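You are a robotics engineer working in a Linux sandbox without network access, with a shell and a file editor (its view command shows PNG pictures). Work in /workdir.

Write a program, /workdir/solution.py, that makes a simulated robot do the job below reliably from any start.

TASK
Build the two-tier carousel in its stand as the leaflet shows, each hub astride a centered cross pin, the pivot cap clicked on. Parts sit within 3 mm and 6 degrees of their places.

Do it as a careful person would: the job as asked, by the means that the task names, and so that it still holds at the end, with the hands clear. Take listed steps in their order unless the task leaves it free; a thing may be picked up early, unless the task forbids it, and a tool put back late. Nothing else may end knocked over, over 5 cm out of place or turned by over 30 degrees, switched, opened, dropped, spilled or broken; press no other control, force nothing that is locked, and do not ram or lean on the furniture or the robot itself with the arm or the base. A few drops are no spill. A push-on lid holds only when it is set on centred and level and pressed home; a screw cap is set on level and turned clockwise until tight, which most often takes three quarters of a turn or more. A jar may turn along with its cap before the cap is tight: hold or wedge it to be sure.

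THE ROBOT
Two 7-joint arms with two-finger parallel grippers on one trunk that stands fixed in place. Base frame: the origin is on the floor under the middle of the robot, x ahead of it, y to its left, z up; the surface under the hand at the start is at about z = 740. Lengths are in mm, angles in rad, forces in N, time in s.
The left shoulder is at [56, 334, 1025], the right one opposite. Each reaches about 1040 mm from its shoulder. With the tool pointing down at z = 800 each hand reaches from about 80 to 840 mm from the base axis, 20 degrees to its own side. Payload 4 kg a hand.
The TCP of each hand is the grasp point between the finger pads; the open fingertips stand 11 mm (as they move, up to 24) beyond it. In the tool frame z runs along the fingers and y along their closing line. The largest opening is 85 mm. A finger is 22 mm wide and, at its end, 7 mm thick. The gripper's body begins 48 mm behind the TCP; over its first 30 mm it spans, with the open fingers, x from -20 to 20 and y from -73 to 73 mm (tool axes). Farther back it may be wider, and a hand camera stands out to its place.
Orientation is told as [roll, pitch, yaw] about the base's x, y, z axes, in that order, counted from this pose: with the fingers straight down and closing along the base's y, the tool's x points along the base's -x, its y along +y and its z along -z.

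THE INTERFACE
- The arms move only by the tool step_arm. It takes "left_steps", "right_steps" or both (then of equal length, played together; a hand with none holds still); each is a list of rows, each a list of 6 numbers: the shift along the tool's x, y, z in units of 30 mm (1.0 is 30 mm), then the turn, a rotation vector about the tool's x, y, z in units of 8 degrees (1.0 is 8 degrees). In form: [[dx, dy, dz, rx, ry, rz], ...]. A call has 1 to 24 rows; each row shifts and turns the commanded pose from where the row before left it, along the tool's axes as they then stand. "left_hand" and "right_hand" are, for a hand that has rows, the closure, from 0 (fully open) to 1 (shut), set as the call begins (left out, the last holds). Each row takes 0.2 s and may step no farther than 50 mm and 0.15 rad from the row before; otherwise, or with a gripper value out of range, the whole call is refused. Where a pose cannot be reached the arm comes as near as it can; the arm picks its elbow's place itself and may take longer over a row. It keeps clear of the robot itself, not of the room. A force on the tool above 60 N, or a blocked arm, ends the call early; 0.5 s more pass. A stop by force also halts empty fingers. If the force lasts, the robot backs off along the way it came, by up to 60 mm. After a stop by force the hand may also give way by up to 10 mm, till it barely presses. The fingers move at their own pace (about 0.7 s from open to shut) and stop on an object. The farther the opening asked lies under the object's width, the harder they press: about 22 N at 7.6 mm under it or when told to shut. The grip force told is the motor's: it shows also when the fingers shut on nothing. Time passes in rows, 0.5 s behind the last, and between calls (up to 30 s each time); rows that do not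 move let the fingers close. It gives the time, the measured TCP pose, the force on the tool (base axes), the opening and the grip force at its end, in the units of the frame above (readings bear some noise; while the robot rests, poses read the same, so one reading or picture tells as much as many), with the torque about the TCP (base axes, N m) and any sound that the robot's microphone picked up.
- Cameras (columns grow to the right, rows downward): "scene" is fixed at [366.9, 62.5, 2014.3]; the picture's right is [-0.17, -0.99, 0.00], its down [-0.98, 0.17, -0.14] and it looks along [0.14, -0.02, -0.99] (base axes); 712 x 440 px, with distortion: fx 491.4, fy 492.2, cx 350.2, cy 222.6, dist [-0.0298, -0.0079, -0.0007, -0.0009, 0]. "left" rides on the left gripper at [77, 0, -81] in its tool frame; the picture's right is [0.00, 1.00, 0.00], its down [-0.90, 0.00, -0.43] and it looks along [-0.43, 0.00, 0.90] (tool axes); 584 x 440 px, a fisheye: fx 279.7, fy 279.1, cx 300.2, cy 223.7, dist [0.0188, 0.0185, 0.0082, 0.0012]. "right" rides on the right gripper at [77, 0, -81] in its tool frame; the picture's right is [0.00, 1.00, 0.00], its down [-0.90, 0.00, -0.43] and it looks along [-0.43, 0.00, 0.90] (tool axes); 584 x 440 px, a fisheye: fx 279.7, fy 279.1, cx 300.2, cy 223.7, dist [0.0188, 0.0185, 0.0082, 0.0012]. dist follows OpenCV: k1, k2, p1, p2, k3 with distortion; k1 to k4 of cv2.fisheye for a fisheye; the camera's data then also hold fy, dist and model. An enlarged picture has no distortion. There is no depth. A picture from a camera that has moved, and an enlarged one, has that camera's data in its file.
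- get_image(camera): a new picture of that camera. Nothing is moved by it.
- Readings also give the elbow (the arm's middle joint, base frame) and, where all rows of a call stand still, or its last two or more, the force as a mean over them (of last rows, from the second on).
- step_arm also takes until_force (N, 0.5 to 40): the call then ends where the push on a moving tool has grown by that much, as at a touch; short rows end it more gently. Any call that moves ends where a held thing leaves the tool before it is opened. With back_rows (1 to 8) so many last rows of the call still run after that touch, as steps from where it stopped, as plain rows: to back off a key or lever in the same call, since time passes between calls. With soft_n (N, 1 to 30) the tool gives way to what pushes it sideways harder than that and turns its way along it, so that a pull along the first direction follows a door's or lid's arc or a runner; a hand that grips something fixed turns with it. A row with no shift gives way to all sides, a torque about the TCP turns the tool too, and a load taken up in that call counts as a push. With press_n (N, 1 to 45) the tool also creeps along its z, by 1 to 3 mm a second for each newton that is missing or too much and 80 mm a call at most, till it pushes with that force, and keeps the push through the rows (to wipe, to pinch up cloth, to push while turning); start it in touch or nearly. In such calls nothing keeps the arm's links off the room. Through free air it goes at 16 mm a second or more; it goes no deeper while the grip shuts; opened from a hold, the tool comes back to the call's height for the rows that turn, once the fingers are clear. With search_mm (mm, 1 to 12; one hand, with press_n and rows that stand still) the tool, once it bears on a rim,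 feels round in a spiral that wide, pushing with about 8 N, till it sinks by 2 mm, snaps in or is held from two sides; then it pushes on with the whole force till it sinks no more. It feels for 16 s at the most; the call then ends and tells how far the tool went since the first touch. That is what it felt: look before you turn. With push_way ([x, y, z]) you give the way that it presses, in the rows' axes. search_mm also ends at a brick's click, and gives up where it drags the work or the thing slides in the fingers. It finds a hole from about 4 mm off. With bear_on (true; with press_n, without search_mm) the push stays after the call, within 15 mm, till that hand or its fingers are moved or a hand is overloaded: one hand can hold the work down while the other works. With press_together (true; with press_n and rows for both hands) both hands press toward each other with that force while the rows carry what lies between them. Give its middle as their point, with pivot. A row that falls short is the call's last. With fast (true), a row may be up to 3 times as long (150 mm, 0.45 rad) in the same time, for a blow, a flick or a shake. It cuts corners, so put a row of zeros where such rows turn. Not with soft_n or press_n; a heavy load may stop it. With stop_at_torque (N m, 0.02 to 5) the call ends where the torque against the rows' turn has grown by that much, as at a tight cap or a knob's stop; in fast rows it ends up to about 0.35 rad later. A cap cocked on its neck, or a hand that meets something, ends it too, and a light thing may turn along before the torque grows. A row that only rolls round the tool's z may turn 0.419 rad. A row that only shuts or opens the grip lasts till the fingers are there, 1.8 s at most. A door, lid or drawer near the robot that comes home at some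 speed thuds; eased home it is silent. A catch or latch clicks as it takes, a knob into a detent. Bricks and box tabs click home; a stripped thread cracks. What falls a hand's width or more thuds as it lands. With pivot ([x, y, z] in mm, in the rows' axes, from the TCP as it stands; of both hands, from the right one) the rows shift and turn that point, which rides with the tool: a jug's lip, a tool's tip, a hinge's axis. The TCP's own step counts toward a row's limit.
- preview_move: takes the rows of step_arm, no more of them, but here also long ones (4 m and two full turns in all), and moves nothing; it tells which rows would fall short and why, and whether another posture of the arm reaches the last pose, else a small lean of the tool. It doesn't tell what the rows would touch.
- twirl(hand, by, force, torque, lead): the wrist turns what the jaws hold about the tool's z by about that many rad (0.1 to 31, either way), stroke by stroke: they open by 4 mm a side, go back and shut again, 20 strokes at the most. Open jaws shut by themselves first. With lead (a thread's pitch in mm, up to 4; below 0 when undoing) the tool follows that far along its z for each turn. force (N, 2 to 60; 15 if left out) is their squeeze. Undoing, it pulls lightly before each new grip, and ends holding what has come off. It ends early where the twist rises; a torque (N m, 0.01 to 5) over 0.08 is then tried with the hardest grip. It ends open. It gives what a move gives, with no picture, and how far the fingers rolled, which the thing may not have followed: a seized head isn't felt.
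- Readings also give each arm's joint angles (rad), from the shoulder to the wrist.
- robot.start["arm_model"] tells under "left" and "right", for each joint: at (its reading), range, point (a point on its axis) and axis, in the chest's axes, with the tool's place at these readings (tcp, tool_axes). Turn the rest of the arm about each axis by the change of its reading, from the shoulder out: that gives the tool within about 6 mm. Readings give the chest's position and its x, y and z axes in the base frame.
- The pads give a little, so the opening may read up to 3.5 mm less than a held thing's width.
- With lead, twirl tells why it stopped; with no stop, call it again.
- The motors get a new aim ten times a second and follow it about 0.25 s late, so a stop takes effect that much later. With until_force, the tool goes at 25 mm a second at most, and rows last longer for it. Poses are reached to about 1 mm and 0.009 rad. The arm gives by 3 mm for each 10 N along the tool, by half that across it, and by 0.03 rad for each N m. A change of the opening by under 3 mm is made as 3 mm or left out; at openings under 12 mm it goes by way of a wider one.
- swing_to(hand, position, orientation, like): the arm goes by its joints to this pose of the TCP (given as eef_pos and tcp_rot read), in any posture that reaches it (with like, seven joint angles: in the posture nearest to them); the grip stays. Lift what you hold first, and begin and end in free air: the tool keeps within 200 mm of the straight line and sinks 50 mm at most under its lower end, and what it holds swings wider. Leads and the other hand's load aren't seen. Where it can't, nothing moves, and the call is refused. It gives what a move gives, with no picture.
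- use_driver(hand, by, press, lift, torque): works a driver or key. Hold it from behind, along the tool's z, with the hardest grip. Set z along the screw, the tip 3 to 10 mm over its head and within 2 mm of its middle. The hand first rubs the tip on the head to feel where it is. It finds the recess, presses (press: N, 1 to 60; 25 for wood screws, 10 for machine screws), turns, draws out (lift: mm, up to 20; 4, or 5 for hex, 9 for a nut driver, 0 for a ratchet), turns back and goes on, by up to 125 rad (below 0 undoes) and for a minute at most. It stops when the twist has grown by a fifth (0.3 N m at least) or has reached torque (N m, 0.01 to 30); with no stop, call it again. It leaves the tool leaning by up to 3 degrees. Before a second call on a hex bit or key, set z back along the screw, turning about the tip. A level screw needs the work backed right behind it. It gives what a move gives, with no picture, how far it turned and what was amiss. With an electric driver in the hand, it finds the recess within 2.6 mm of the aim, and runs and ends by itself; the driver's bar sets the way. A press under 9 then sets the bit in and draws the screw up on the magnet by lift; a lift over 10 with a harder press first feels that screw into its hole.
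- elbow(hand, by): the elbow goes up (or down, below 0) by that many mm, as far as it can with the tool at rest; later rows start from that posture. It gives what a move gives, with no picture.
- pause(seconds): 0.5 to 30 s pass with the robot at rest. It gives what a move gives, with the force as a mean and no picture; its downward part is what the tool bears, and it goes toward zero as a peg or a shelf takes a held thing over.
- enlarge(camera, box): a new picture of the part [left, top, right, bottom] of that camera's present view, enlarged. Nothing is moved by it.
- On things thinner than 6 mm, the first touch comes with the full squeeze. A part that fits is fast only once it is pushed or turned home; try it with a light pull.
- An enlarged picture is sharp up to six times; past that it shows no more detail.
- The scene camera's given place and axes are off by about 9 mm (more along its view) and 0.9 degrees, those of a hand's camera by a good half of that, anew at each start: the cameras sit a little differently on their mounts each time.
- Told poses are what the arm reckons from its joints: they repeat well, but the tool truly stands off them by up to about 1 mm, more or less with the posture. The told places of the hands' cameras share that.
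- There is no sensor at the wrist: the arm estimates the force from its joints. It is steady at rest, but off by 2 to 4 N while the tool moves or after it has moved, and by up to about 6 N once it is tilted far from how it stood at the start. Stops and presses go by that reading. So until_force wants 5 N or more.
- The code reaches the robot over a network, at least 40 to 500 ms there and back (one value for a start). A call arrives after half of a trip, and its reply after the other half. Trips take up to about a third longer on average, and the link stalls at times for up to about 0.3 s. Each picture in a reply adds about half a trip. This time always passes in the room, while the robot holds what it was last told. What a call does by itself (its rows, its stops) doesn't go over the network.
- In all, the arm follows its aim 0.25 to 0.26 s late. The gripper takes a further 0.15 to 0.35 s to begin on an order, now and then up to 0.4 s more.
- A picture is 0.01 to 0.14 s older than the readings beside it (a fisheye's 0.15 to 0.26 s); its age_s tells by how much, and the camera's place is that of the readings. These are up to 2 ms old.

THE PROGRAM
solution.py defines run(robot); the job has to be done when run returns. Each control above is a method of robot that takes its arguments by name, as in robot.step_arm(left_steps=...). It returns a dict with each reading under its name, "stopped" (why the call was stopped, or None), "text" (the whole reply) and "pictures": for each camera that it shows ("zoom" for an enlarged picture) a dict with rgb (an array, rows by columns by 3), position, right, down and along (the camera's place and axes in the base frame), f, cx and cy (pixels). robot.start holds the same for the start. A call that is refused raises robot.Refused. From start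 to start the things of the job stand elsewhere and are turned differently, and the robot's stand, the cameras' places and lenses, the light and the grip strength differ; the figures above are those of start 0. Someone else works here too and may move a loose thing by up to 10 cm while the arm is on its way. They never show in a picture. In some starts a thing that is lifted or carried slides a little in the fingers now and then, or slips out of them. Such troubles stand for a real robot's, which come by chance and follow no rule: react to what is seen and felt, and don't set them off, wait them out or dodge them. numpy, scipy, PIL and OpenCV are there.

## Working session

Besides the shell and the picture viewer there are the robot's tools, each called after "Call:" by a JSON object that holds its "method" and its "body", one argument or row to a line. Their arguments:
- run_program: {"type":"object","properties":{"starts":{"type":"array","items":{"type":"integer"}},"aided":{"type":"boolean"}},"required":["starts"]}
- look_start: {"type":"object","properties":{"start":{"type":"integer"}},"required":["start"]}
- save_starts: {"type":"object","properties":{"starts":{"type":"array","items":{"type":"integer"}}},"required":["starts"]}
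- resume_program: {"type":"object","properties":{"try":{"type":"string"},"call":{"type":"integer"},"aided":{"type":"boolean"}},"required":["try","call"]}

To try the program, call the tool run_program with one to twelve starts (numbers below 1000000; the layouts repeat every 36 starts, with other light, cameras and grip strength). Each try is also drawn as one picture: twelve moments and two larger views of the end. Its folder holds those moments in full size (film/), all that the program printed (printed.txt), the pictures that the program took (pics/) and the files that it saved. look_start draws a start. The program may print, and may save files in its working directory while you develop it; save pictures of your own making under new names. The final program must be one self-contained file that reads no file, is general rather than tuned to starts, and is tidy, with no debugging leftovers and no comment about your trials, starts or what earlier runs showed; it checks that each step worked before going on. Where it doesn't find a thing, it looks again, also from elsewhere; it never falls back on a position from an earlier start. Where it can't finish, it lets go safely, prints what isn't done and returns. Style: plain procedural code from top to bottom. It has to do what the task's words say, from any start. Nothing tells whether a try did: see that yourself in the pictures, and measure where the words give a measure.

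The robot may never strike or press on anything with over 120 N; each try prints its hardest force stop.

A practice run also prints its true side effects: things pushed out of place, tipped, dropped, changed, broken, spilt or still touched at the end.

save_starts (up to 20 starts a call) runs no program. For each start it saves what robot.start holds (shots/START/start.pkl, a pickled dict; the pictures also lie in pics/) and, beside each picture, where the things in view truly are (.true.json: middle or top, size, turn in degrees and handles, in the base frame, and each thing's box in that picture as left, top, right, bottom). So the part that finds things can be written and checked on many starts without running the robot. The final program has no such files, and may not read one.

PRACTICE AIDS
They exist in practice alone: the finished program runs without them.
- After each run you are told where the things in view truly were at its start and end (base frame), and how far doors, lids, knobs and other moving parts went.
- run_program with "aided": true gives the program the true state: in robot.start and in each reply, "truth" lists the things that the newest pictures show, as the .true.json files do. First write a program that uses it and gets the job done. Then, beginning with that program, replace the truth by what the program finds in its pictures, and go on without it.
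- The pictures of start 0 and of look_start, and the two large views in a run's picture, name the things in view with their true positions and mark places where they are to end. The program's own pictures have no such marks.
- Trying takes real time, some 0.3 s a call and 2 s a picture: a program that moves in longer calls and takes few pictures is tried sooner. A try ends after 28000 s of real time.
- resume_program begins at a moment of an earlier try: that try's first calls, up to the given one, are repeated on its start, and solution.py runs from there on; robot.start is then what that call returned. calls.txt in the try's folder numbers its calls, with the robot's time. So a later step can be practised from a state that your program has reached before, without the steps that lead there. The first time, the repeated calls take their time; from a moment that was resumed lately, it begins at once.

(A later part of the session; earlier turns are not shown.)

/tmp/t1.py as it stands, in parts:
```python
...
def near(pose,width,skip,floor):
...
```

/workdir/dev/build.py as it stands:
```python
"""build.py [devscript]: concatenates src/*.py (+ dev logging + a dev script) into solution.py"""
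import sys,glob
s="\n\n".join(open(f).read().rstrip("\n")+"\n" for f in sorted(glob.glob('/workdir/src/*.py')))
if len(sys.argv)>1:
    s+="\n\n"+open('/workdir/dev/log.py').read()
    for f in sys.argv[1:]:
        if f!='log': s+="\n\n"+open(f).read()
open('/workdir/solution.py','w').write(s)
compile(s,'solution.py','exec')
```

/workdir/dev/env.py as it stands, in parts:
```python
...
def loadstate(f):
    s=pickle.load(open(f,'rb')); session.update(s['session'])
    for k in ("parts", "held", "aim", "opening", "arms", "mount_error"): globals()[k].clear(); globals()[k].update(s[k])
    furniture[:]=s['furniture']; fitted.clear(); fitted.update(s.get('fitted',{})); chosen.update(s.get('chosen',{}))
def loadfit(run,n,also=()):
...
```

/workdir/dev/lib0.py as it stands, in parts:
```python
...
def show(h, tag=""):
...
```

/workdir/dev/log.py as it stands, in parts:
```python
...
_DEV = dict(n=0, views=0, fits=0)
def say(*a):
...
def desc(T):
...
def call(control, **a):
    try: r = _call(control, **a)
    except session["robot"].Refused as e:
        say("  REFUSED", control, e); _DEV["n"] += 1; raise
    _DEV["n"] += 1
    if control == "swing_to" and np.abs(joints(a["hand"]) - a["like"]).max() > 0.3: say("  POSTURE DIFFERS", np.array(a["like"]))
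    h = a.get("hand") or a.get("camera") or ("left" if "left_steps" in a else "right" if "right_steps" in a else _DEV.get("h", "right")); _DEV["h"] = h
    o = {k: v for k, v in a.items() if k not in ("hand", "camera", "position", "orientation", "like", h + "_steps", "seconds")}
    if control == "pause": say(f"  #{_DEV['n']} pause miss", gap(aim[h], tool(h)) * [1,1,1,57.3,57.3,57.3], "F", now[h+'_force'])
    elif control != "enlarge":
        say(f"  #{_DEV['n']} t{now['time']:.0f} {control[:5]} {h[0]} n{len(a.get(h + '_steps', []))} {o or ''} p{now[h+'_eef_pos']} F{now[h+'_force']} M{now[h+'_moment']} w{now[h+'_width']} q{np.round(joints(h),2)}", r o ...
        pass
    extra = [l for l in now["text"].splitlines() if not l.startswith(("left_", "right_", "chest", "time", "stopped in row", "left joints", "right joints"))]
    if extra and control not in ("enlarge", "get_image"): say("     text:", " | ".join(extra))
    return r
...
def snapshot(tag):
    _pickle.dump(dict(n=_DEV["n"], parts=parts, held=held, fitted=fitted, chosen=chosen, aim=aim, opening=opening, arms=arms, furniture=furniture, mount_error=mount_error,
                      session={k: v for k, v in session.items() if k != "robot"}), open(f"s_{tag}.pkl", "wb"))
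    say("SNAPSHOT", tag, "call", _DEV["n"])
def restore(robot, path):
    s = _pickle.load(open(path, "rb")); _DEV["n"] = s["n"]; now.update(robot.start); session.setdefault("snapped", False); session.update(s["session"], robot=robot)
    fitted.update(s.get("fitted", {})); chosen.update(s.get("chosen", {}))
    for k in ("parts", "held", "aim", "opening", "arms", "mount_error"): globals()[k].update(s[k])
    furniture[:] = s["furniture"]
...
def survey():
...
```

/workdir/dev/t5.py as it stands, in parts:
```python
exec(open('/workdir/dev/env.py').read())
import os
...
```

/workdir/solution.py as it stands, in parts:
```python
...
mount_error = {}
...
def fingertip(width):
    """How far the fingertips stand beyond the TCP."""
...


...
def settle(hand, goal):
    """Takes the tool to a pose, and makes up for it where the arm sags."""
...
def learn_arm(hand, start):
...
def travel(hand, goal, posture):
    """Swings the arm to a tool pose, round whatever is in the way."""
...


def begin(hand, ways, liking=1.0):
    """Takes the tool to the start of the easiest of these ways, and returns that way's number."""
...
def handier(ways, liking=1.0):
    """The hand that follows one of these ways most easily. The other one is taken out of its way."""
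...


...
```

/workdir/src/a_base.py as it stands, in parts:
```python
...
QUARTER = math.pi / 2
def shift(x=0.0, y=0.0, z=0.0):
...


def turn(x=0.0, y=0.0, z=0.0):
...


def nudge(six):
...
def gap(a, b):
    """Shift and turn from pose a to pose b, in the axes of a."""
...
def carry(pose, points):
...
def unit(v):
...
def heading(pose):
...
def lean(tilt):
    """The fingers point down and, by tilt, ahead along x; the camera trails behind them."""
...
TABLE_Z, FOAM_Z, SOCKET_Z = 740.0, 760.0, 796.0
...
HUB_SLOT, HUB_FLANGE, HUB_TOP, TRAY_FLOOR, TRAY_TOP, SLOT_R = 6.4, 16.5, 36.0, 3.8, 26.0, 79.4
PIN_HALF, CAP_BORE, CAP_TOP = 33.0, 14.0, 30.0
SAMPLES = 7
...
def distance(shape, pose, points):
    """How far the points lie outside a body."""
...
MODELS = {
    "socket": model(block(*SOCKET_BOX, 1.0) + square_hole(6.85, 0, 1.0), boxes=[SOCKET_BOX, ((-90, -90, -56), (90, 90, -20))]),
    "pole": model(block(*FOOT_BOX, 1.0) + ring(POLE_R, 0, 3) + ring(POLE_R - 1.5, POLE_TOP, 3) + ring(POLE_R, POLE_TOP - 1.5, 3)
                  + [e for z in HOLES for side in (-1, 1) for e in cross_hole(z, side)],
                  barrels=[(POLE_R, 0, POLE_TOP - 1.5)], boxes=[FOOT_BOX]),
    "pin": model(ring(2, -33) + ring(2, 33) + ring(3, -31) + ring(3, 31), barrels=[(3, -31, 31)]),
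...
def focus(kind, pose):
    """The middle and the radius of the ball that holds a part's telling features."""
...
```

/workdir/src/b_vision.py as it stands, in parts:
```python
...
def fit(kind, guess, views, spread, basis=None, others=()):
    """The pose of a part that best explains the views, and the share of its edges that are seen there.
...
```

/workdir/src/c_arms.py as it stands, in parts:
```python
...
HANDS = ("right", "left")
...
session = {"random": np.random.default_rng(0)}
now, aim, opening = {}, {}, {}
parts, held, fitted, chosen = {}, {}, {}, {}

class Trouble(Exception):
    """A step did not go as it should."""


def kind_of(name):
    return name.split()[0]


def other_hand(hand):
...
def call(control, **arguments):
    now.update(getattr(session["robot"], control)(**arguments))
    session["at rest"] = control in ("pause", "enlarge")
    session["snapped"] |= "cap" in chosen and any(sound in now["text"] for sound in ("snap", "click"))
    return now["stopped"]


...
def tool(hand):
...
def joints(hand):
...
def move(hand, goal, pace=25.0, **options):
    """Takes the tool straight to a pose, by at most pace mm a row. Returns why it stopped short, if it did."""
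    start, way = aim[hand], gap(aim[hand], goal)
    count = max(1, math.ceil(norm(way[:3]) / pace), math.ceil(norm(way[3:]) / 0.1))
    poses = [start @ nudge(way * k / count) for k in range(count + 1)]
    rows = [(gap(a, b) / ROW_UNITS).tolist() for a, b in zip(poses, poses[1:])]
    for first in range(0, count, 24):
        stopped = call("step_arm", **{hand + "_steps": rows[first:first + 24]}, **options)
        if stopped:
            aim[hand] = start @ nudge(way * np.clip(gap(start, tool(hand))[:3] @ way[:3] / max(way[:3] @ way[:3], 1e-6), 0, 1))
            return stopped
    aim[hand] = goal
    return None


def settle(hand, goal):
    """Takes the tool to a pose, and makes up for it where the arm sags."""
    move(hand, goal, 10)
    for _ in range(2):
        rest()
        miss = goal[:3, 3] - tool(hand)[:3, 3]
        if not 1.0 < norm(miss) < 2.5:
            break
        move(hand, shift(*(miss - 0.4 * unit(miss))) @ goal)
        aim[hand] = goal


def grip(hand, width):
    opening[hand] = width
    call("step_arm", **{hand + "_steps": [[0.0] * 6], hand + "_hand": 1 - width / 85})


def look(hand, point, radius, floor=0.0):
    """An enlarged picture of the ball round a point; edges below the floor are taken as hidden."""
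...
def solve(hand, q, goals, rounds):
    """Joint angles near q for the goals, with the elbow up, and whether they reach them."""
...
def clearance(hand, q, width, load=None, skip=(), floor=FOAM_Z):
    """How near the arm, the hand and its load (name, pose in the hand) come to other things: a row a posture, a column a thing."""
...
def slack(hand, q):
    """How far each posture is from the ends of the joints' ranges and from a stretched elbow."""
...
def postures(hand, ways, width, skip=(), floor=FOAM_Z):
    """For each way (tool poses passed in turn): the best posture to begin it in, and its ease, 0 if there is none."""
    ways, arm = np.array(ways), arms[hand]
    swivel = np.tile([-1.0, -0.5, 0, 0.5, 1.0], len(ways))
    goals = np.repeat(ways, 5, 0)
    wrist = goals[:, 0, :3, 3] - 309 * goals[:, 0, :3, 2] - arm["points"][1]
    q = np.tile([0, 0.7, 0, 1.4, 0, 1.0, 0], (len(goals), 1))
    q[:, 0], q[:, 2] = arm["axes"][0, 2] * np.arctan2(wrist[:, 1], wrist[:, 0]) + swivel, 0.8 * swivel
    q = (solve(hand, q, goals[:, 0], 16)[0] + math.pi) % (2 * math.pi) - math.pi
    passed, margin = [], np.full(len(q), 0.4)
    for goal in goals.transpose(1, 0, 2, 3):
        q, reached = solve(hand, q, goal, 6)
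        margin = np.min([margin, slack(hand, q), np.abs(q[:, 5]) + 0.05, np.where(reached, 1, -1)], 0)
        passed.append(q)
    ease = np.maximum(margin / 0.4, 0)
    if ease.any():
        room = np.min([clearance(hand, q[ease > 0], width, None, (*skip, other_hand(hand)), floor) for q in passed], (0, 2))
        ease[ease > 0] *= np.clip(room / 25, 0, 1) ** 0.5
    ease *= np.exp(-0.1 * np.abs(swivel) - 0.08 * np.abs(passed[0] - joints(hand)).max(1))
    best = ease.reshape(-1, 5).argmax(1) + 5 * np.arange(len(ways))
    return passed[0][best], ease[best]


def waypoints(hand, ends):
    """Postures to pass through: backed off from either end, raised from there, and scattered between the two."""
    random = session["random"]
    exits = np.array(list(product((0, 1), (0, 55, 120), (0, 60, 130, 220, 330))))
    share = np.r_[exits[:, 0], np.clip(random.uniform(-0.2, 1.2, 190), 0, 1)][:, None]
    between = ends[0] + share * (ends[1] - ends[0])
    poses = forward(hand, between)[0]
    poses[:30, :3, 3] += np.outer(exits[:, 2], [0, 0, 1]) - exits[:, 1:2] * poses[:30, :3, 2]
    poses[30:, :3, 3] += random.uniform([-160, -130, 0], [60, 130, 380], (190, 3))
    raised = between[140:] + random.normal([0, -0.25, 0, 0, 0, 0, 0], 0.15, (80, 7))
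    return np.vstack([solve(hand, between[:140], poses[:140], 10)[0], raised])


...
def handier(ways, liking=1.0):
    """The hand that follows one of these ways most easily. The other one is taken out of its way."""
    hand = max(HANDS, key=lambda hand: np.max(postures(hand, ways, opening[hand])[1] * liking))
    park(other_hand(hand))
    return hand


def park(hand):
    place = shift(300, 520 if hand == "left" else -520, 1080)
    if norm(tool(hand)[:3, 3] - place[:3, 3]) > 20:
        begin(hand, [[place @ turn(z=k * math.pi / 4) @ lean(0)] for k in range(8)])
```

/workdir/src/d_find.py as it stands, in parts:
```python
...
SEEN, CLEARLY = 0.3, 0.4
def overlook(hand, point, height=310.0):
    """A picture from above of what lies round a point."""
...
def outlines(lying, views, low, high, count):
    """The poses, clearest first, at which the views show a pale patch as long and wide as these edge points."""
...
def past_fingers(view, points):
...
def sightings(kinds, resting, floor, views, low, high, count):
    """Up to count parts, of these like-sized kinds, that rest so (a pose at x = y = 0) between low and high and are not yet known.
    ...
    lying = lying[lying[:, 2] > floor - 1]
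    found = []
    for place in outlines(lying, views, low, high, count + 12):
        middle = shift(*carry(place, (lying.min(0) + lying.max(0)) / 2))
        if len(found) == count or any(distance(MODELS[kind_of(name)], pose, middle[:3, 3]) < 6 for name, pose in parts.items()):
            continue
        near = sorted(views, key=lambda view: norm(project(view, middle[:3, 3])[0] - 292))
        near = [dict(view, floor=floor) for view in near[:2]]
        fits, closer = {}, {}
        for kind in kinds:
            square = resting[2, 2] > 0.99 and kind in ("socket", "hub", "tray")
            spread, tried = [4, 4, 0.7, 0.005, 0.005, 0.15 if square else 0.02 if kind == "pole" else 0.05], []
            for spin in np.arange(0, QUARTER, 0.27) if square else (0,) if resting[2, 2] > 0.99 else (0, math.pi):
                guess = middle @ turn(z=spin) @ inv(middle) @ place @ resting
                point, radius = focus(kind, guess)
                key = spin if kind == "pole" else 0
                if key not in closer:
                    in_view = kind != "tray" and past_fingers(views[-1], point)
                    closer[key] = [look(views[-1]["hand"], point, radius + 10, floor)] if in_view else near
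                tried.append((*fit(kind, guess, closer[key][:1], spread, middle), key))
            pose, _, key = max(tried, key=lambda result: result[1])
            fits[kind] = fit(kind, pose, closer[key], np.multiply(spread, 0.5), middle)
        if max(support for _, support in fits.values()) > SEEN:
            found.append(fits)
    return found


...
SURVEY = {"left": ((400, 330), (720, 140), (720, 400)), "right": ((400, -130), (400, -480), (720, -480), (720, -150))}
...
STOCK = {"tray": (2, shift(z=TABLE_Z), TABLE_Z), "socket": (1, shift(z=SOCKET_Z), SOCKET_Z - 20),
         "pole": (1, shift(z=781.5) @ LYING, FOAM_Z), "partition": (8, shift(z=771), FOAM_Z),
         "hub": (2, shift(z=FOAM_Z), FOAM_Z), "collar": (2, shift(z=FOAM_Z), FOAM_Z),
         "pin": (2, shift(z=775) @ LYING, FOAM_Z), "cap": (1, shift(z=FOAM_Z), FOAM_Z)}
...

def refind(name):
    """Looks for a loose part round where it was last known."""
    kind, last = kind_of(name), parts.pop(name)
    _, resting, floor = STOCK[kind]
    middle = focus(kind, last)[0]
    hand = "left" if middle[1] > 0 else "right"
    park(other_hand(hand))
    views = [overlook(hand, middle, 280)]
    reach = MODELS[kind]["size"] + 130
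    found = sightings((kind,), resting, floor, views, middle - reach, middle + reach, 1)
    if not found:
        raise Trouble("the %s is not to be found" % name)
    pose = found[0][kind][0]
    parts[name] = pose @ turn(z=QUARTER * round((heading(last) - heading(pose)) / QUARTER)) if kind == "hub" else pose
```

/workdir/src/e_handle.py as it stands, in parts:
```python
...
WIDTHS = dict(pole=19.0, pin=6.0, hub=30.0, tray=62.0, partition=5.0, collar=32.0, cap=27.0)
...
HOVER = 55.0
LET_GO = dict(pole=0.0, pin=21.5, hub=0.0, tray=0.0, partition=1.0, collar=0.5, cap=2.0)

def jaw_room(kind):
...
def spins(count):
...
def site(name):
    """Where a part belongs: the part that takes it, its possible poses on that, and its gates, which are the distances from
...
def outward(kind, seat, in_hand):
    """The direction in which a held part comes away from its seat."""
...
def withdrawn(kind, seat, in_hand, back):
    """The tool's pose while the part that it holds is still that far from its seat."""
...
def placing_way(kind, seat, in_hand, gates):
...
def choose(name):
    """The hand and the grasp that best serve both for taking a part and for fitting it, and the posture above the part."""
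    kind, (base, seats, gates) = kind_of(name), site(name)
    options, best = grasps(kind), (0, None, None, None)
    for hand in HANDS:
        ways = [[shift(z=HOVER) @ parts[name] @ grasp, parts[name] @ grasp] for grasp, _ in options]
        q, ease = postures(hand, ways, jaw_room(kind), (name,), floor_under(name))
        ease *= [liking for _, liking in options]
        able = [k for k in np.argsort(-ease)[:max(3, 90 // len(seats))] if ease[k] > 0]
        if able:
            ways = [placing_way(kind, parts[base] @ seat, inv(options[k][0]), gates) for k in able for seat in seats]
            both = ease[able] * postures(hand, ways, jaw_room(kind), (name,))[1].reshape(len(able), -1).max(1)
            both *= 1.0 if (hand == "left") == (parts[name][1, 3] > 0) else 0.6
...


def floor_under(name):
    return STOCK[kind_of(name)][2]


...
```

View /workdir/dev/m.png

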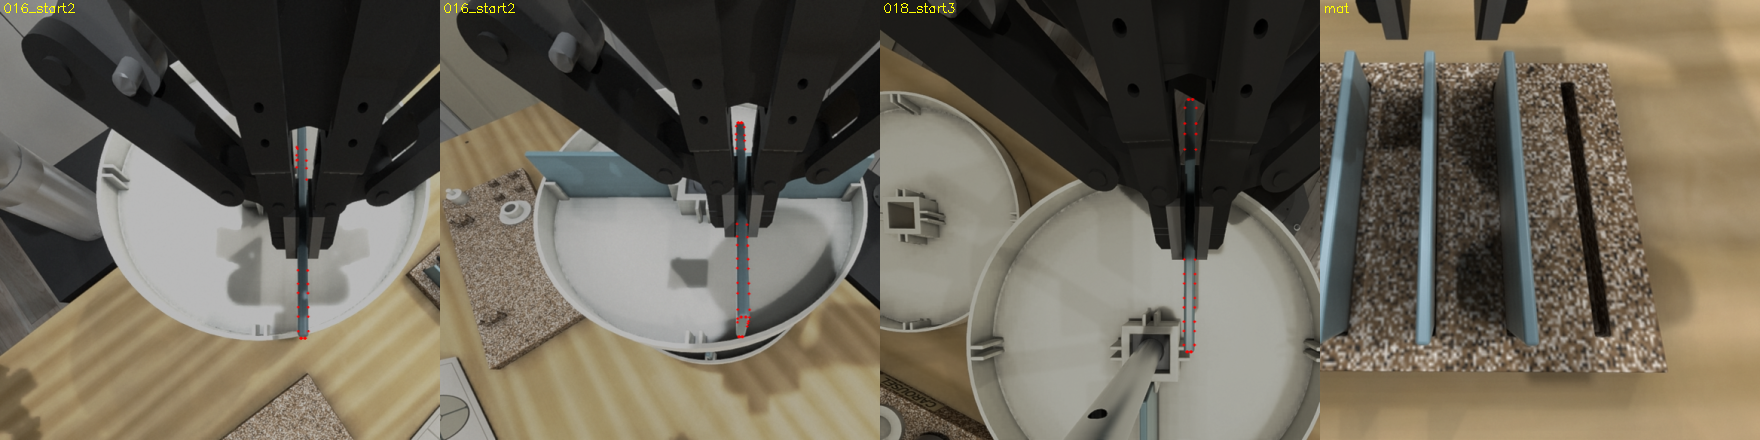

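```bash
cd /workdir && cp -r src src_old018 && python3 - <<'EOF'
s=open('src/c_arms.py').read()
def rep(a,b):
    global s
    assert s.count(a)==1,(s.count(a),a)
    s=s.replace(a,b)
rep('parts, held, fitted, chosen = {}, {}, {}, {}','parts, held, fitted, job = {}, {}, {}, {}')
rep('''    now.update(getattr(session["robot"], control)(**arguments))
    session["at rest"] = control in ("pause", "enlarge")
    session["snapped"] |= "cap" in chosen and any(sound in now["text"] for sound in ("snap", "click"))
    return now["stopped"]
''','''    """Works one of the robot's controls, and returns why it stopped short, if it did."""
    now.update(getattr(session["robot"], control)(**arguments))
    session["at rest"] = control in ("pause", "enlarge")
    job["clicked"] = job.get("clicked") or any(sound in now["text"] for sound in ("snap", "click"))
    for hand, (name, in_hand) in list(held.items()):
        if "left the tool" in now["text"] or now[hand + "_width"] < opening[hand] - 3:
            del held[hand]
            parts[name], aim[hand] = tool(hand) @ in_hand, tool(hand)
            raise Slip("the %s slipped out of the fingers" % name)
    return now["stopped"] or ("out of reach" if "out of reach" in now["text"] else None)
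''')
rep('''    """A step did not go as it should."""
''','''    """A step did not go as it should."""


class Slip(Trouble):
    """A part has left the hand."""
''')
rep('''        if stopped:
            aim[hand] = start @ nudge(way * np.clip(gap(start, tool(hand))[:3] @ way[:3] / max(way[:3] @ way[:3], 1e-6), 0, 1))
            return stopped
''','''        if stopped:
            done = np.clip(gap(start, tool(hand))[:3] @ way[:3] / max(way[:3] @ way[:3], 1e-6), 0, 1)
            aim[hand] = start @ nudge(way * done) if "on the row's line" in stopped else tool(hand)
            return stopped
''')
rep('''    """Takes the tool to a pose, and makes up for it where the arm sags."""
    move(hand, goal, 10)
    for _ in range(2):
''','''    """Takes the tool gently to a pose, and makes up for it where the arm sags. Returns why it stopped short, if it did."""
    stopped = move(hand, goal, 4, until_force=8)
    for _ in range(0 if stopped else 2):
''')
rep('''        aim[hand] = goal


def grip''','''        aim[hand] = goal
    return stopped


def grip''')
rep('''    opening[hand] = width
    call("step_arm", **{hand + "_steps": [[0.0] * 6], hand + "_hand": 1 - width / 85})
''','''    if width != opening[hand]:
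        opening[hand] = width
        call("step_arm", **{hand + "_steps": [[0.0] * 6], hand + "_hand": 1 - width / 85})
''')
rep("(*skip, other_hand(hand)), floor) for q in passed]","skip, floor) for q in passed]")
rep('''def waypoints(''','''def farthest(hand, poses):
    """The last in a row of poses, leading away from the present one, that the arm gets to without coming close to anything."""
    poses = np.array([aim[hand], *poses])
    q, reached = solve(hand, np.tile(joints(hand), (len(poses), 1)), poses, 8)
    room = clearance(hand, q, opening[hand], held.get(hand))
    free = reached & (slack(hand, q) > -0.1) & np.all(room > np.minimum(room[0] - 1, 8), 1)
    return poses[np.argmin(np.r_[free[1:], False])]


def waypoints(''')
rep("postures(hand, ways, opening[hand])[1] * liking))","postures(hand, ways, opening[hand], HANDS)[1] * liking))")
rep('''    if norm(tool(hand)[:3, 3] - place[:3, 3]) > 20:''','''    if hand not in held and norm(tool(hand)[:3, 3] - place[:3, 3]) > 20:''')
open('src/c_arms.py','w').write(s)

s=open('src/d_find.py').read()
rep('''        fits, closer = {}, {}
        for kind in kinds:
            square = resting[2, 2] > 0.99 and kind in ("socket", "hub", "tray")
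            spread, tried = [4, 4, 0.7, 0.005, 0.005, 0.15 if square else 0.02 if kind == "pole" else 0.05], []
            for spin in np.arange(0, QUARTER, 0.27) if square else (0,) if resting[2, 2] > 0.99 else (0, math.pi):
                guess = middle @ turn(z=spin) @ inv(middle) @ place @ resting
                point, radius = focus(kind, guess)
                key = spin if kind == "pole" else 0
                if key not in closer:
                    in_view = kind != "tray" and past_fingers(views[-1], point)
                    closer[key] = [look(views[-1]["hand"], point, radius + 10, floor)] if in_view else near
                tried.append((*fit(kind, guess, closer[key][:1], spread, middle), key))
            pose, _, key = max(tried, key=lambda result: result[1])
            fits[kind] = fit(kind, pose, closer[key], np.multiply(spread, 0.5), middle)
''','''        spun = [middle @ turn(z=spin) @ inv(middle) @ place @ resting for spin in (0, math.pi, *np.arange(0.27, QUARTER, 0.27))]
        balls = [focus(kinds[0], guess) for guess in spun[:dict(tray=0, pole=2).get(kinds[0], 1)]]
        closer = [look(views[-1]["hand"], point, radius + 10, floor) for point, radius in balls if past_fingers(views[-1], point)]
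        fits = {}
        for kind in kinds:
            square = resting[2, 2] > 0.99 and kind in ("socket", "hub", "tray")
            spread = [4, 4, 0.7, 0.005, 0.005, 0.15 if square else 0.02 if kind == "pole" else 0.05]
            guesses = spun[:1] + spun[2:] if square else spun[:1] if resting[2, 2] > 0.99 else spun[:2]
            pose = max((fit(kind, guess, closer or near[:1], spread, middle) for guess in guesses), key=lambda result: result[1])[0]
            fits[kind] = fit(kind, pose, closer or near, np.multiply(spread, 0.5), middle)
''')
a=s.index('def refind(')
s=s[:a]+'''def search(kind, spot, rests):
    """Looks for a part that rests in one of these ways (pose, floor): round a spot first, then all over the table."""
    spots = [np.array([x, y, FOAM_Z]) for hand in HANDS for x, y in SURVEY[hand]]
    for point in [spot] + sorted(spots, key=lambda point: norm(point - spot)):
        hand = other_hand(*held) if held else "left" if point[1] > 0 else "right"
        park(other_hand(hand))
        try:
            views = [overlook(hand, point, 280)]
        except Trouble:
            continue
        found = [(*fits[kind], floor) for resting, floor in rests for fits in sightings((kind,), resting, floor, views, point - 260, point + 260, 1)]
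        pose, support, floor = max(found, key=lambda result: result[1], default=(None, 0, None))
        if support > (SEEN if kind == "tray" else CLEARLY):
            return pose, floor
    raise Trouble("no %s is to be found" % kind)


def turned_like(pose, last):
    """The pose of a square part, turned by whole quarters to be nearest to how it last stood."""
    return pose @ turn(z=QUARTER * round((heading(last) - heading(pose)) / QUARTER))


def refind(name):
    """Finds a loose part that is not where it was."""
    kind, last = kind_of(name), parts.pop(name)
    middle = carry(last, MODELS[kind]["skin"].mean(0))
    try:
        pose, job["floor"] = search(kind, np.r_[middle[:2], FOAM_Z], [STOCK[kind][1:]])
        last = turned_like(pose, last) if kind == "hub" else pose
    finally:
        parts[name] = last


def riders(name):
    return [rider for other, base in fitted.items() if base == name for rider in [other] + riders(other)]


def displace(name, change):
    """Notes that a part has moved, together with what sits on it."""
    for moved in [name] + riders(name):
        parts[moved] = change @ parts[moved]


def refind_stand():
    """Looks from above whether the stand, with all that is on it, has moved."""
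    top = ["socket", *[name for name in fitted if kind_of(name) == "tray"]][-1]
    last = parts[top]
    hand = other_hand(*held) if held else "left" if last[1, 3] > 0 else "right"
    park(other_hand(hand))
    view = dict(overlook(hand, last[:3, 3]), floor=last[2, 3] - 20)
    seen = [fit(kind_of(top), pose, [view], [3, 3, 0.3, 0.001, 0.001, 0.04])
            for pose in [last] + outlines(carry(shift(z=last[2, 3]), MODELS[kind_of(top)]["runs"].reshape(-1, 3)),
                                          [view], last[:3, 3] - 280, last[:3, 3] + 280, 0)]
    pose, support = max(seen, key=lambda result: result[1])
    if support > SEEN:
        displace("socket", turned_like(pose, last) @ inv(last))
'''
open('src/d_find.py','w').write(s)
EOF
```

```text
(no output)
```

```bash
cd /workdir && python3 - <<'EOF'
s=open('src/d_find.py').read()
a=s.index('def search(')
s=s[:a]+'''def look_down(point):
    """A picture from above by a hand that is free."""
    hand = other_hand(*held) if held else "left" if point[1] > 0 else "right"
    park(other_hand(hand))
    return overlook(hand, point, 280)


def search(kind, spot):
    """Finds a part of this kind that is not yet known, round a spot or else anywhere on the table: its pose, and the floor there."""
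    spots = [np.array([x, y, FOAM_Z]) for hand in HANDS for x, y in SURVEY[hand]]
    for point in [np.r_[spot[:2], FOAM_Z]] + sorted(spots, key=lambda point: norm(point - spot)):
        try:
            views = [look_down(point)]
        except Trouble:
            continue
        found = [(*fits[kind], floor) for resting, floor in [STOCK[kind][1:]]
                 for fits in sightings((kind,), resting, floor, views, point - 260, point + 260, 1)]
        pose, support, floor = max(found, key=lambda result: result[1], default=(None, 0, None))
        if support > (SEEN if kind == "tray" else CLEARLY):
            return pose, floor
    raise Trouble("no %s is to be found" % kind)


def refind(name):
    """Finds a loose part that may not be where it was, and returns the floor under it."""
    kind, last = kind_of(name), parts.pop(name)
    try:
        pose, floor = search(kind, carry(last, MODELS[kind]["skin"].mean(0)))
        last = pose @ turn(z=QUARTER * round((heading(last) - heading(pose)) / QUARTER)) if kind == "hub" else pose
    finally:
        parts[name] = last
    return floor


def riders(name):
    return [rider for other, base in fitted.items() if base == name for rider in [other] + riders(other)]


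def displace(name, change):
    """Notes that a part has moved, together with what sits on it."""
    for moved in [name] + riders(name):
        parts[moved] = change @ parts[moved]


def refind_stand():
    """Looks from above whether the stand has moved."""
    if not fitted:
        refind("socket")
        return
    top = ["socket", *[name for name in fitted if kind_of(name) == "tray"]][-1]
    view = dict(look_down(parts[top][:3, 3]), floor=parts[top][2, 3] - 20)
    pose, support = max((fit(kind_of(top), shift(x, y) @ parts[top], [view], [4, 4, 0.3, 0.001, 0.001, 0.04], None, [("pole", parts["pole"])])
                         for x, y in product((0, -15, 15), repeat=2)), key=lambda result: result[1])
    if support > SEEN:
        displace("socket", pose @ inv(parts[top]))
'''
open('src/d_find.py','w').write(s)

s=open('src/e_handle.py').read()
def rep(a,b):
    global s
    assert s.count(a)==1,(s.count(a),a)
    s=s.replace(a,b)
rep("collar=0.5, cap=2.0)","collar=0.5, cap=0.5)")
rep('jaw_room(kind), (name,), floor_under(name))','jaw_room(kind), (name, *HANDS), job["floor"])')
rep('postures(hand, ways, jaw_room(kind), (name,))[1]','postures(hand, ways, jaw_room(kind), (name, *HANDS))[1]')
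a=s.index('def floor_under(')
s=s[:a]+'''# ---------------------------------------------------------------- measuring at close range

PLAY = dict(socket=[2, 2, 0.7, 0.003, 0.003, 0.02], pole=[1.2, 1.2, 0.4, 0.005, 0.005, 0.01], tray=[1.5, 1.5, 1, 0.012, 0.012, 0.02])


def refit(kind, guess, views, spread, basis, others):
    """A fit near the guess, or one farther off where that is clearly better."""
    near = fit(kind, guess, views, spread, basis, others)
    far = fit(kind, guess, views, np.multiply(spread, 4), basis, others)
    if far[1] > near[1] + 0.03:
        far = fit(kind, far[0], views, spread, basis, others)
    return far if far[1] > near[1] + 0.07 else near


def neighbours(name, point):
    """The things that may hide some of a part from a camera that looks at this point."""
    return [(kind_of(other), pose) for other, pose in parts.items() if other != name and distance(MODELS[kind_of(other)], pose, point) < 150]


def measure(name, views, spread, basis=None, needed=SEEN, elsewhere=()):
    """Refits a part to the views, and tells whether it was seen there. It may also be at one of the poses listed elsewhere."""
    others = neighbours(name, carry(views[0]["tool"], (40, 0, -20)))
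    pose, support = max((refit(kind_of(name), guess, views, spread, basis, others) for guess in [parts[name], *elsewhere]),
                        key=lambda result: result[1])
    if support > needed:
        displace(name, pose @ inv(parts[name]))
    return support > needed


def pads(hand):
    """A frame, in the tool's, between the finger pads and level with the held part."""
    name, in_hand = held[hand]
    return shift(z=fingertip(WIDTHS[kind_of(name)]) - 10) @ turn(y=math.atan2(in_hand[0, 2], in_hand[2, 2]))


def measure_load(hand, view):
    """Refits the held part in the hand, and tells whether it was seen there. A partition shows only its edge."""
    name, in_hand = held[hand]
    kind = kind_of(name)
    others = [(kind_of(other), inv(view["tool"]) @ parts[other]) for other in ("pole", "socket") if other in parts]
    spread = [0.01, 0.3, 0.01, 0.004, 0.0001, 0.004] if kind == "partition" else [0.6, 0.3, 1.5, 0.004, 0.015, 0.03 if kind == "pole" else 0.004]
    pose, support = refit(kind, in_hand, [dict(view, tool=np.eye(4), floor=-1000, load=[])], spread, pads(hand), others)
    if support > SEEN:
        held[hand] = (name, pose)
    return support > SEEN


def witness(hand):
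    """The other hand looks from the side how a pin or a partition lies in the fingers, which their own camera sees end on."""
    (name, in_hand), other = held[hand], other_hand(hand)
    kind, base, where = kind_of(name), site(name)[0], tool(hand)
    point = carry(where @ in_hand, (0, 0, -15 * (kind == "partition")))
    choices = list(product((0, math.pi), (0, 0.35, -0.35, 0.7, -0.7), (1.0, 1.2), (170, 280, 420)))
    bearing = math.atan2(where[1, 1], where[0, 1])
    begin(other, [[shift(*point) @ turn(z=bearing + side + aslant) @ lean(tilt) @ shift(z=-far)] for side, aslant, tilt, far in choices],
          np.array([math.exp(-abs(aslant) - far / 500) for _, aslant, _, far in choices]))
    view = look(other, point, 90)
    seen, support = fit(kind_of(base), parts[base], [view], [1.5, 1.5, 1.5, 0.001, 0.001, 0.001], None, neighbours(base, point))
    if support > SEEN:
        view["tool"] = parts[base] @ inv(seen) @ view["tool"]
    pose, support = refit(kind, where @ in_hand, [view], [1.5, 0.05, 2.5, 0.001, 0.03, 0.001], where @ pads(hand), neighbours(name, point))
    if support > SEEN:
        held[hand] = (name, inv(where) @ pose)
    park(other)


def stereo(hand, point, radius, floor=0.0, orbit=False):
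    """Two pictures of a point, from left and right of where the tool is; in an orbit the tool turns round the point."""
    def aside(share):
        return shift(*point) @ turn(z=0.17 * share) @ shift(*-point) @ aim[hand] if orbit else aim[hand] @ shift(y=30 * share)

    views = []
    for pose in [farthest(hand, [aside(side * k / 3) for k in (1, 2, 3)]) for side in (1, -1)]:
        move(hand, pose)
        views.append(look(hand, point, radius, floor))
    return views


def close_up(hand, name, floor=0.0):
    """Two pictures of a part that lies under the fingers. They stand aside for a partition, so that both its ends show."""
    middle, (point, radius) = aim[hand], focus(kind_of(name), parts[name])
    if kind_of(name) == "partition" and name not in fitted:
        move(hand, farthest(hand, [shift(z=3 * k) @ shift(*-10 * k * unit(middle[:3, 0] * [1, 1, 0])) @ middle for k in (1, 2, 3, 4)]))
    views = stereo(hand, point, radius, floor)
    move(hand, middle)
    return views


# ---------------------------------------------------------------- taking and fitting a part

TRIES = [(0, 0, 0), (0, 0, 0), (1, 0, 0), (-1, 0, 0), (0, 0, 1), (0, 0, -1), (0, 0.8, 0), (0, -0.8, 0), (2, 0, 0), (-2, 0, 0), (0, 0, 2), (0, 0, -2)]


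def take(hand, name, grasp):
    """Shuts the fingers, which are round the part."""
    width = WIDTHS[kind_of(name)]
    offset = gap(tool(hand), parts[name] @ grasp)
    grip(hand, max(0.0, width - 10))
    if not -3.5 < now[hand + "_width"] - width < 1.5:
        raise Trouble("the fingers missed the %s" % name)
    opening[hand] = round(now[hand + "_width"])
    held[hand] = (name, shift(offset[0], 0, offset[2]) @ inv(grasp))
    del parts[name]
    fitted.pop(name, None)


def release(hand):
    name, in_hand = held.pop(hand)
    parts[name] = tool(hand) @ in_hand
    grip(hand, jaw_room(kind_of(name)))


def fetch(name):
    """Picks a loose part up."""
    kind, floor = kind_of(name), job["floor"]
    hand, grasp, posture = choose(name)
    park(other_hand(hand))
    travel(hand, shift(z=HOVER) @ parts[name] @ grasp, posture)
    grip(hand, jaw_room(kind))
    point, radius = focus(kind, parts[name])
    tilt = 0.02 if kind in ("partition", "pole") else 0.003
    try:
        if not measure(name, close_up(hand, name, floor), [2, 2, 0.7, tilt, tilt, 0.025], shift(*point), CLEARLY):
            raise Trouble("the %s is not where it was" % name)
        for height in (30, 0):
            goal = shift(z=height) @ parts[name] @ grasp
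            if move(hand, goal, 5, until_force=7) if height else settle(hand, goal):
                raise Trouble("the fingers met something at the %s" % name)
            if not measure(name, [look(hand, point, radius, floor)], [0.5, 0.5, 0.4, 0.003, 0.003, 0.005], shift(*point), CLEARLY):
                raise Trouble("the %s is no longer under the fingers" % name)
        job.update(hand=hand, origin=parts[name], grasp=shift(*LET_GO[kind] * outward(kind, np.eye(4), inv(grasp))) @ grasp)
        take(hand, name, grasp)
    except Trouble:
        grip(hand, jaw_room(kind))
        move(hand, shift(z=HOVER) @ aim[hand])
        raise
    if move(hand, shift(z=25) @ aim[hand], 4, until_force=15):
        raise Trouble("the %s did not come up freely" % name)
    move(hand, farthest(hand, [shift(z=HOVER * k / 3) @ aim[hand] for k in (1, 2, 3)]), 15)


def seat_of(name):
    base, seats, _ = site(name)
    return parts[base] @ seats[job["seat"]]


def target(hand, back):
    """The tool's pose while its load is still that far from its seat."""
    name, in_hand = held[hand]
    return withdrawn(kind_of(name), seat_of(name), in_hand, back)


def way_out(name):
    return outward(kind_of(name), seat_of(name), inv(job["grasp"]))


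def still_out(hand, name):
    """How far a part, held or not, is from its seat."""
    pose = tool(hand) @ held[hand][1] if hand in held else parts[name]
    ends = [(-55, 0, 0), (55, 0, 0)] if kind_of(name) == "partition" else [(0, 0, 0)]
    return max((carry(pose, ends) - carry(seat_of(name), ends)) @ way_out(name))


def sight(hand, twice=False):
    """Looks at the held part and at what takes it, and refits both. A tray hides the pole till it is on it."""
    name, in_hand = held[hand]
    kind, (base, _, gates) = kind_of(name), site(name)
    hiding = kind == "tray" and still_out(hand, name) > gates[0] - 30
    height, radius = dict(pole=(0, 75), partition=(-10, 120), tray=(25, 65)).get(kind, (0, 55))
    point = carry(tool(hand) @ in_hand, (0, 0, height))
    views = stereo(hand, point, radius, orbit=kind == "tray") if twice and not hiding else [look(hand, point, radius)]
    if not measure_load(hand, views[-1]):
        raise Trouble("the %s is not seen in the hand" % name)
    if not hiding:
        views = [dict(view, load=[(kind, view["tool"] @ held[hand][1])]) for view in views]
        if not measure(base, views, np.multiply(PLAY[kind_of(base)], 1 if twice else 0.35)) and twice and kind != "tray":
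            raise Trouble("the %s is not where it was" % base)


def enter(hand, gate):
    """Feeds the held part through a gate; where it catches, it backs off, looks again and tries a little aside."""
    name = held[hand][0]
    kind = kind_of(name)
    for number, (ahead, across, spin) in enumerate(sorted(TRIES, key=lambda step: kind == "pole" and any(step[:2]))):
        in_hand = held[hand][1]
        closing = in_hand[1, :3]
        aside = shift(*ahead * np.cross(closing, (0, 0, 1)) + across * closing) @ turn(z=spin * dict(pole=0.05, partition=0.004).get(kind, 0.02))
        if not settle(hand, target(hand, gate + 2.5) @ in_hand @ aside @ inv(in_hand)):
            move(hand, target(hand, max(gate - 5.5, 0)) @ in_hand @ aside @ inv(in_hand), 1.2, until_force=7)
        sight(hand)
        if still_out(hand, name) < gate - 3.5:
            held[hand] = (name, held[hand][1] @ inv(aside))
            return
        move(hand, shift(*8 * way_out(name)) @ aim[hand], 4)
        if number == 1 and kind in ("pin", "partition"):
            witness(hand)
        sight(hand)
    if kind == "hub" and gate == HUB_SLOT:
        held[hand] = (name, held[hand][1] @ turn(z=QUARTER))
    raise Trouble("the %s does not go in" % name)


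def present(hand):
    """Takes the held part to where it starts on its way in."""
    name, in_hand = held[hand]
    kind, (base, seats, gates) = kind_of(name), site(name)
    job["seat"] = begin(hand, [placing_way(kind, parts[base] @ seat, in_hand, gates) for seat in seats])


def feed(hand):
    """Lines the held part up by sight at each gate that is still ahead, feeds it in as far as it can be held, and lets it go."""
    name = held[hand][0]
    kind, gates = kind_of(name), site(name)[2]
    for gate in gates:
        if still_out(hand, name) > gate - 3.5:
            if move(hand, target(hand, gate + 20), 5, until_force=10):
                raise Trouble("the %s sticks on its way in" % name)
            sight(hand, twice=gate == gates[0] or kind == "tray")
            move(hand, target(hand, gate + 12))
            enter(hand, gate)
    short = max(0, (carry(seat_of(name), job["grasp"][:3, 3]) - target(hand, 0)[:3, 3]) @ way_out(name))
    if still_out(hand, name) > short + 10:
        move(hand, target(hand, short + 6), 5, until_force=10)
    move(hand, target(hand, short), 1.5, until_force=7)
    sight(hand)
    if still_out(hand, name) > short + dict(pole=15, tray=6, partition=12, collar=10, cap=6).get(kind, 2.5):
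        raise Trouble("the %s does not go home" % name)
    release(hand)


def mount(hand):
    """Feeds the held part in. If it slips out of the fingers once it is on its way in, it is looked for at its place."""
    name = held[hand][0]
    base, _, gates = site(name)
    try:
        feed(hand)
    except Slip:
        if still_out(hand, name) > gates[0]:
            raise
        if kind_of(name) != "pin":
            parts[name] = seat_of(name)
    fitted[name] = base


def misfit(hand, name):
    """Stands back from a part that is let go at its place, and measures how far off its seat it is: in mm, or in twos of degrees."""
    kind, (base, _, gates) = kind_of(name), site(name)
    grip(hand, jaw_room(kind))
    for back in (50, 75):
        move(hand, parts[name] @ job["grasp"] @ shift(z=-back), 5, until_force=10)
        views = close_up(hand, name)
        measure(base, views, PLAY[kind_of(base)])
        caught = [shift(*gate * way_out(name)) @ seat_of(name) for gate in gates if gate < 25]
        if measure(name, views, [1, 1, 1.5, 0.012, 0.012, 0.015], elsewhere=caught):
            return np.abs(gap(seat_of(name), parts[name]) * [1, 1, 1, 29, 29, 29]).max()
    del fitted[name]
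    raise Trouble("the %s is not seen in its place" % name)


def regrasp(hand, name):
    """Takes a part anew that is part way in; a pin, by its end."""
    if move(hand, parts[name] @ job["grasp"] @ shift(z=-6), 5, until_force=8) or settle(hand, parts[name] @ job["grasp"]):
        raise Trouble("the fingers met something at the %s" % name)
    take(hand, name, job["grasp"])
    sight(hand)


def withdraw(hand):
    """Draws the held part out of what takes it."""
    name = held[hand][0]
    if "seat" in job:
        left = site(name)[2][0] + 22 - still_out(hand, name)
        if left > 2 and move(hand, shift(*left * way_out(name)) @ aim[hand], 5, until_force=15):
            raise Trouble("the %s does not come out again" % name)


def put_back(hand):
    """Sets the held part down where it was taken from."""
    place = job["origin"] @ inv(held[hand][1])
    begin(hand, [[shift(z=HOVER) @ place]])
    move(hand, shift(z=20) @ place, 5, until_force=7)
    measure_load(hand, look(hand, *focus(kind_of(held[hand][0]), tool(hand) @ held[hand][1])))
    move(hand, shift(z=0.5) @ job["origin"] @ inv(held[hand][1]), 3, until_force=7)
    release(hand)
    move(hand, shift(z=HOVER) @ aim[hand])


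def recover(name):
    """After a mishap: gets clear of the carousel, and looks again where the part and the stand are."""
    hand = job.get("hand")
    if hand in held:
        withdraw(hand)
        if kind_of(name) == "partition":
            witness(hand)
        else:
            put_back(hand)
    if job.pop("seat", None) is not None:
        refind_stand()
    if hand not in held:
        job["floor"] = refind(name)


def install(name):
    """Takes a part to its place and sees that it sits there. After a mishap it goes on from wherever the part then is."""
    job.clear()
    job["floor"] = STOCK[kind_of(name)][2]
    allowed, upset = 1.3 if kind_of(name) == "pin" else 2.2, False
    for _ in range(12):
        try:
            if name not in fitted:
                if upset:
                    recover(name)
                if not held:
                    fetch(name)
                present(job["hand"])
            elif misfit(job["hand"], name) < allowed:
                return
            else:
                allowed = min(3.0, allowed + 0.2)
                regrasp(job["hand"], name)
            mount(job["hand"])
        except Trouble as trouble:
            print("Trouble: %s." % trouble)
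            upset = True
    raise Trouble("the %s could not be fitted" % name)


def press_cap():
    """Presses the cap straight down with shut fingers, harder each time, till it clicks."""
    top = shift(*carry(parts["cap"], (0, 0, CAP_TOP + 35)))
    choices = list(product(spins(12), (0.0, 0.12, 0.25)))
    ways = [[top @ spin @ lean(tilt) @ shift(z=-fingertip(6))] for spin, tilt in choices]
    liking = np.array([1 - 2 * tilt for _, tilt in choices])
    hand = handier(ways, liking)
    above = ways[begin(hand, ways, liking)][0]
    grip(hand, 0)
    for force in (25, 35, 45):
        move(hand, shift(z=-31) @ above, 8, until_force=8)
        call("step_arm", **{hand + "_steps": [[0.0] * 6] * 8}, press_n=force, push_way=(-above[2, :3]).tolist())
        move(hand, shift(z=40) @ aim[hand])
        aim[hand] = tool(hand)
        if job["clicked"]:
            return
    raise Trouble("the cap does not click on")


def connect(robot):
    now.update(robot.start)
    session.update({"robot": robot, "at rest": True, "lenses": robot.start["pictures"]})
    for hand in HANDS:
        learn_arm(hand, robot.start)
        aim[hand], opening[hand], mount_error[hand] = tool(hand), 85.0, np.zeros(6)
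'''
open('src/e_handle.py','w').write(s)
s=open('src/a_base.py').read()
rep("33.0, 14.0, 30.0","33.0, 12.5, 30.0")
open('src/a_base.py','w').write(s)

s=open('dev/log.py').read()
rep("chosen=chosen,","job=job,")
rep('session.setdefault("snapped", False); ','')
rep('chosen.update(s.get("chosen", {}))','job.update(s.get("job", {}))')
rep('''    _DEV["n"] += 1
    if control == "swing_to"''','''    except Slip as e:
        _DEV["n"] += 1; say(f"  #{_DEV['n']} t{now['time']:.0f} SLIP in {control}", e, desc(parts[str(e).split(" slipped")[0][4:]]), now["text"].splitlines()[-1][:150]); raise
    _DEV["n"] += 1
    if control == "swing_to"''')
s+='''
def _traced(f):
    def g(*a, **k):
        say(">>", f.__name__, *[x for x in a if isinstance(x, (str, float))])
        try: r = f(*a, **k)
        except Trouble as e:
            if not hasattr(e, "told"): say("TROUBLE in", f.__name__, e); e.told = 1; _DEV["tr"] = _DEV.get("tr", 0) + 1; snapshot("trouble%d" % _DEV["tr"])
            raise
        if f.__name__ == "misfit": say("RESULT", a[1], round(r, 2), gap(seat_of(a[1]), parts[a[1]]) * [1, 1, 1, 57.3, 57.3, 57.3])
        if f.__name__ == "refind": say("REFOUND", a[0], desc(parts[a[0]]))
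        if f.__name__ == "fetch": snapshot(a[0].replace(" ", "") + "_held")
        return r
    return g
for _n in "fetch present enter feed misfit regrasp withdraw put_back refind refind_stand witness recover press_cap".split(): globals()[_n] = _traced(globals()[_n])
_install = install
def install(name):
    say("=====", name); _install(name); snapshot(name.replace(" ", ""))
'''
open('dev/log.py','w').write(s)
s=open('dev/env.py').read()
rep("chosen.update(s.get('chosen',{}))","job.update(s.get('job',{}))")
open('dev/env.py','w').write(s)
EOF
cat > src/f_run.py <<'EOF'
# ---------------------------------------------------------------- the job

STEPS = ["pole", "pin 1", "hub 1", "tray 1", "partition 1", "partition 2", "partition 3", "partition 4", "collar 1",
         "pin 2", "hub 2", "tray 2", "partition 5", "partition 6", "partition 7", "partition 8", "collar 2", "cap"]


def stand_clear():
    """Sets down what is still held, and takes both hands away."""
    for hand in HANDS:
        try:
            if hand in held:
                withdraw(hand)
                put_back(hand)
        except Trouble:
            if hand in held:
                move(hand, shift(z=-300) @ aim[hand], 5, until_force=7)
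                release(hand)
                move(hand, aim[hand] @ shift(z=-50))
        try:
            park(hand)
        except Trouble as trouble:
            print("Trouble: %s." % trouble)


def run(robot):
    connect(robot)
    left = list(STEPS)
    try:
        survey()
        while left:
            install(left[0])
            left.pop(0)
        press_cap()
        print("The carousel is built.")
    except Trouble as trouble:
        print("Stopped: %s. Not done: %s." % (trouble, ", ".join(left + ["the cap's click"])))
    stand_clear()
EOF
cat > dev/r_w.py <<'EOF'
_present = present
def present(hand):
    _present(hand)
    if held[hand][0] in ("pin 1", "partition 1", "partition 3", "partition 6"):
        sight(hand, True); move(hand, target(hand, site(held[hand][0])[2][0] + 10)); b = held[hand][1]; witness(hand)
        say("WITNESS", held[hand][0], gap(b, held[hand][1]) * [1,1,1,57.3,57.3,57.3])
EOF
python3 dev/build.py dev/r_w.py && python3 -m pyflakes solution.py 2>/dev/null | head
```

```text
(no output)
```

```bash
cd /workdir && python3 - <<'EOF'
s=open('src/e_handle.py').read()
a='''    take(hand, name, job["grasp"])
    sight(hand)
'''
assert a in s
s=s.replace(a,'''    take(hand, name, job["grasp"])
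''')
open('src/e_handle.py','w').write(s)
EOF
cat > dev/lint.py <<'EOF'
"""undefined global names in solution.py"""
import ast,builtins,symtable,sys
src=open('/workdir/solution.py').read(); t=symtable.symtable(src,'s','exec')
top={s.get_name() for s in t.get_symbols() if s.is_assigned() or s.is_imported() or s.is_namespace()}|set(dir(builtins))
used=set()
def walk(x):
    for s in x.get_symbols():
        if s.is_global() and s.is_referenced():
            used.add(s.get_name())
            if s.get_name() not in top: print('UNDEFINED',s.get_name(),'in',x.get_name())
        elif x.get_type()=='function' and s.is_local() and not s.is_referenced() and s.get_name()[0] not in '_.' and not any(s.get_name() in [y.get_name() for y in c.get_symbols()] for c in x.get_children()): print('unused',s.get_name(),'in',x.get_name())
    for c in x.get_children(): walk(c)
walk(t)
print('unused globals:',[s.get_name() for s in t.get_symbols() if not s.is_referenced() and s.get_name() not in used])
print('long lines:',[i+1 for i,l in enumerate(src.splitlines()) if len(l)>150], 'lines',src.count('\n'))
EOF
python3 dev/build.py && python3 dev/lint.py; python3 dev/build.py dev/r_w.py
```

```text
unused edges in fourfold
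unused z in distance
unused radius in distance
unused bottom in skin
unused top in skin
unused middle in edge_candidates
unused kind in fit
unused others in fit
unused width in postures
unused skip in postures
unused floor in postures
unused height in overlook
unused strips in outlines
unused inner in outlines
unused outer in outlines
unused stops in calibrate
unused outward in calibrate
unused z in mismatch
unused views in search
unused name in riders
unused pinch in grasps
unused rolls in site
unused slot in site
unused seat in placing_way
unused in_hand in placing_way
unused base in choose
unused gates in choose
unused name in neighbours
unused point in neighbours
unused bearing in witness
unused aside in stereo
unused side in stereo
unused in_hand in present
unused kind in present
unused base in present
unused gates in present
unused top in press_cap
unused globals: ['cross_hole', 'run']
long lines: [] lines 1371
```

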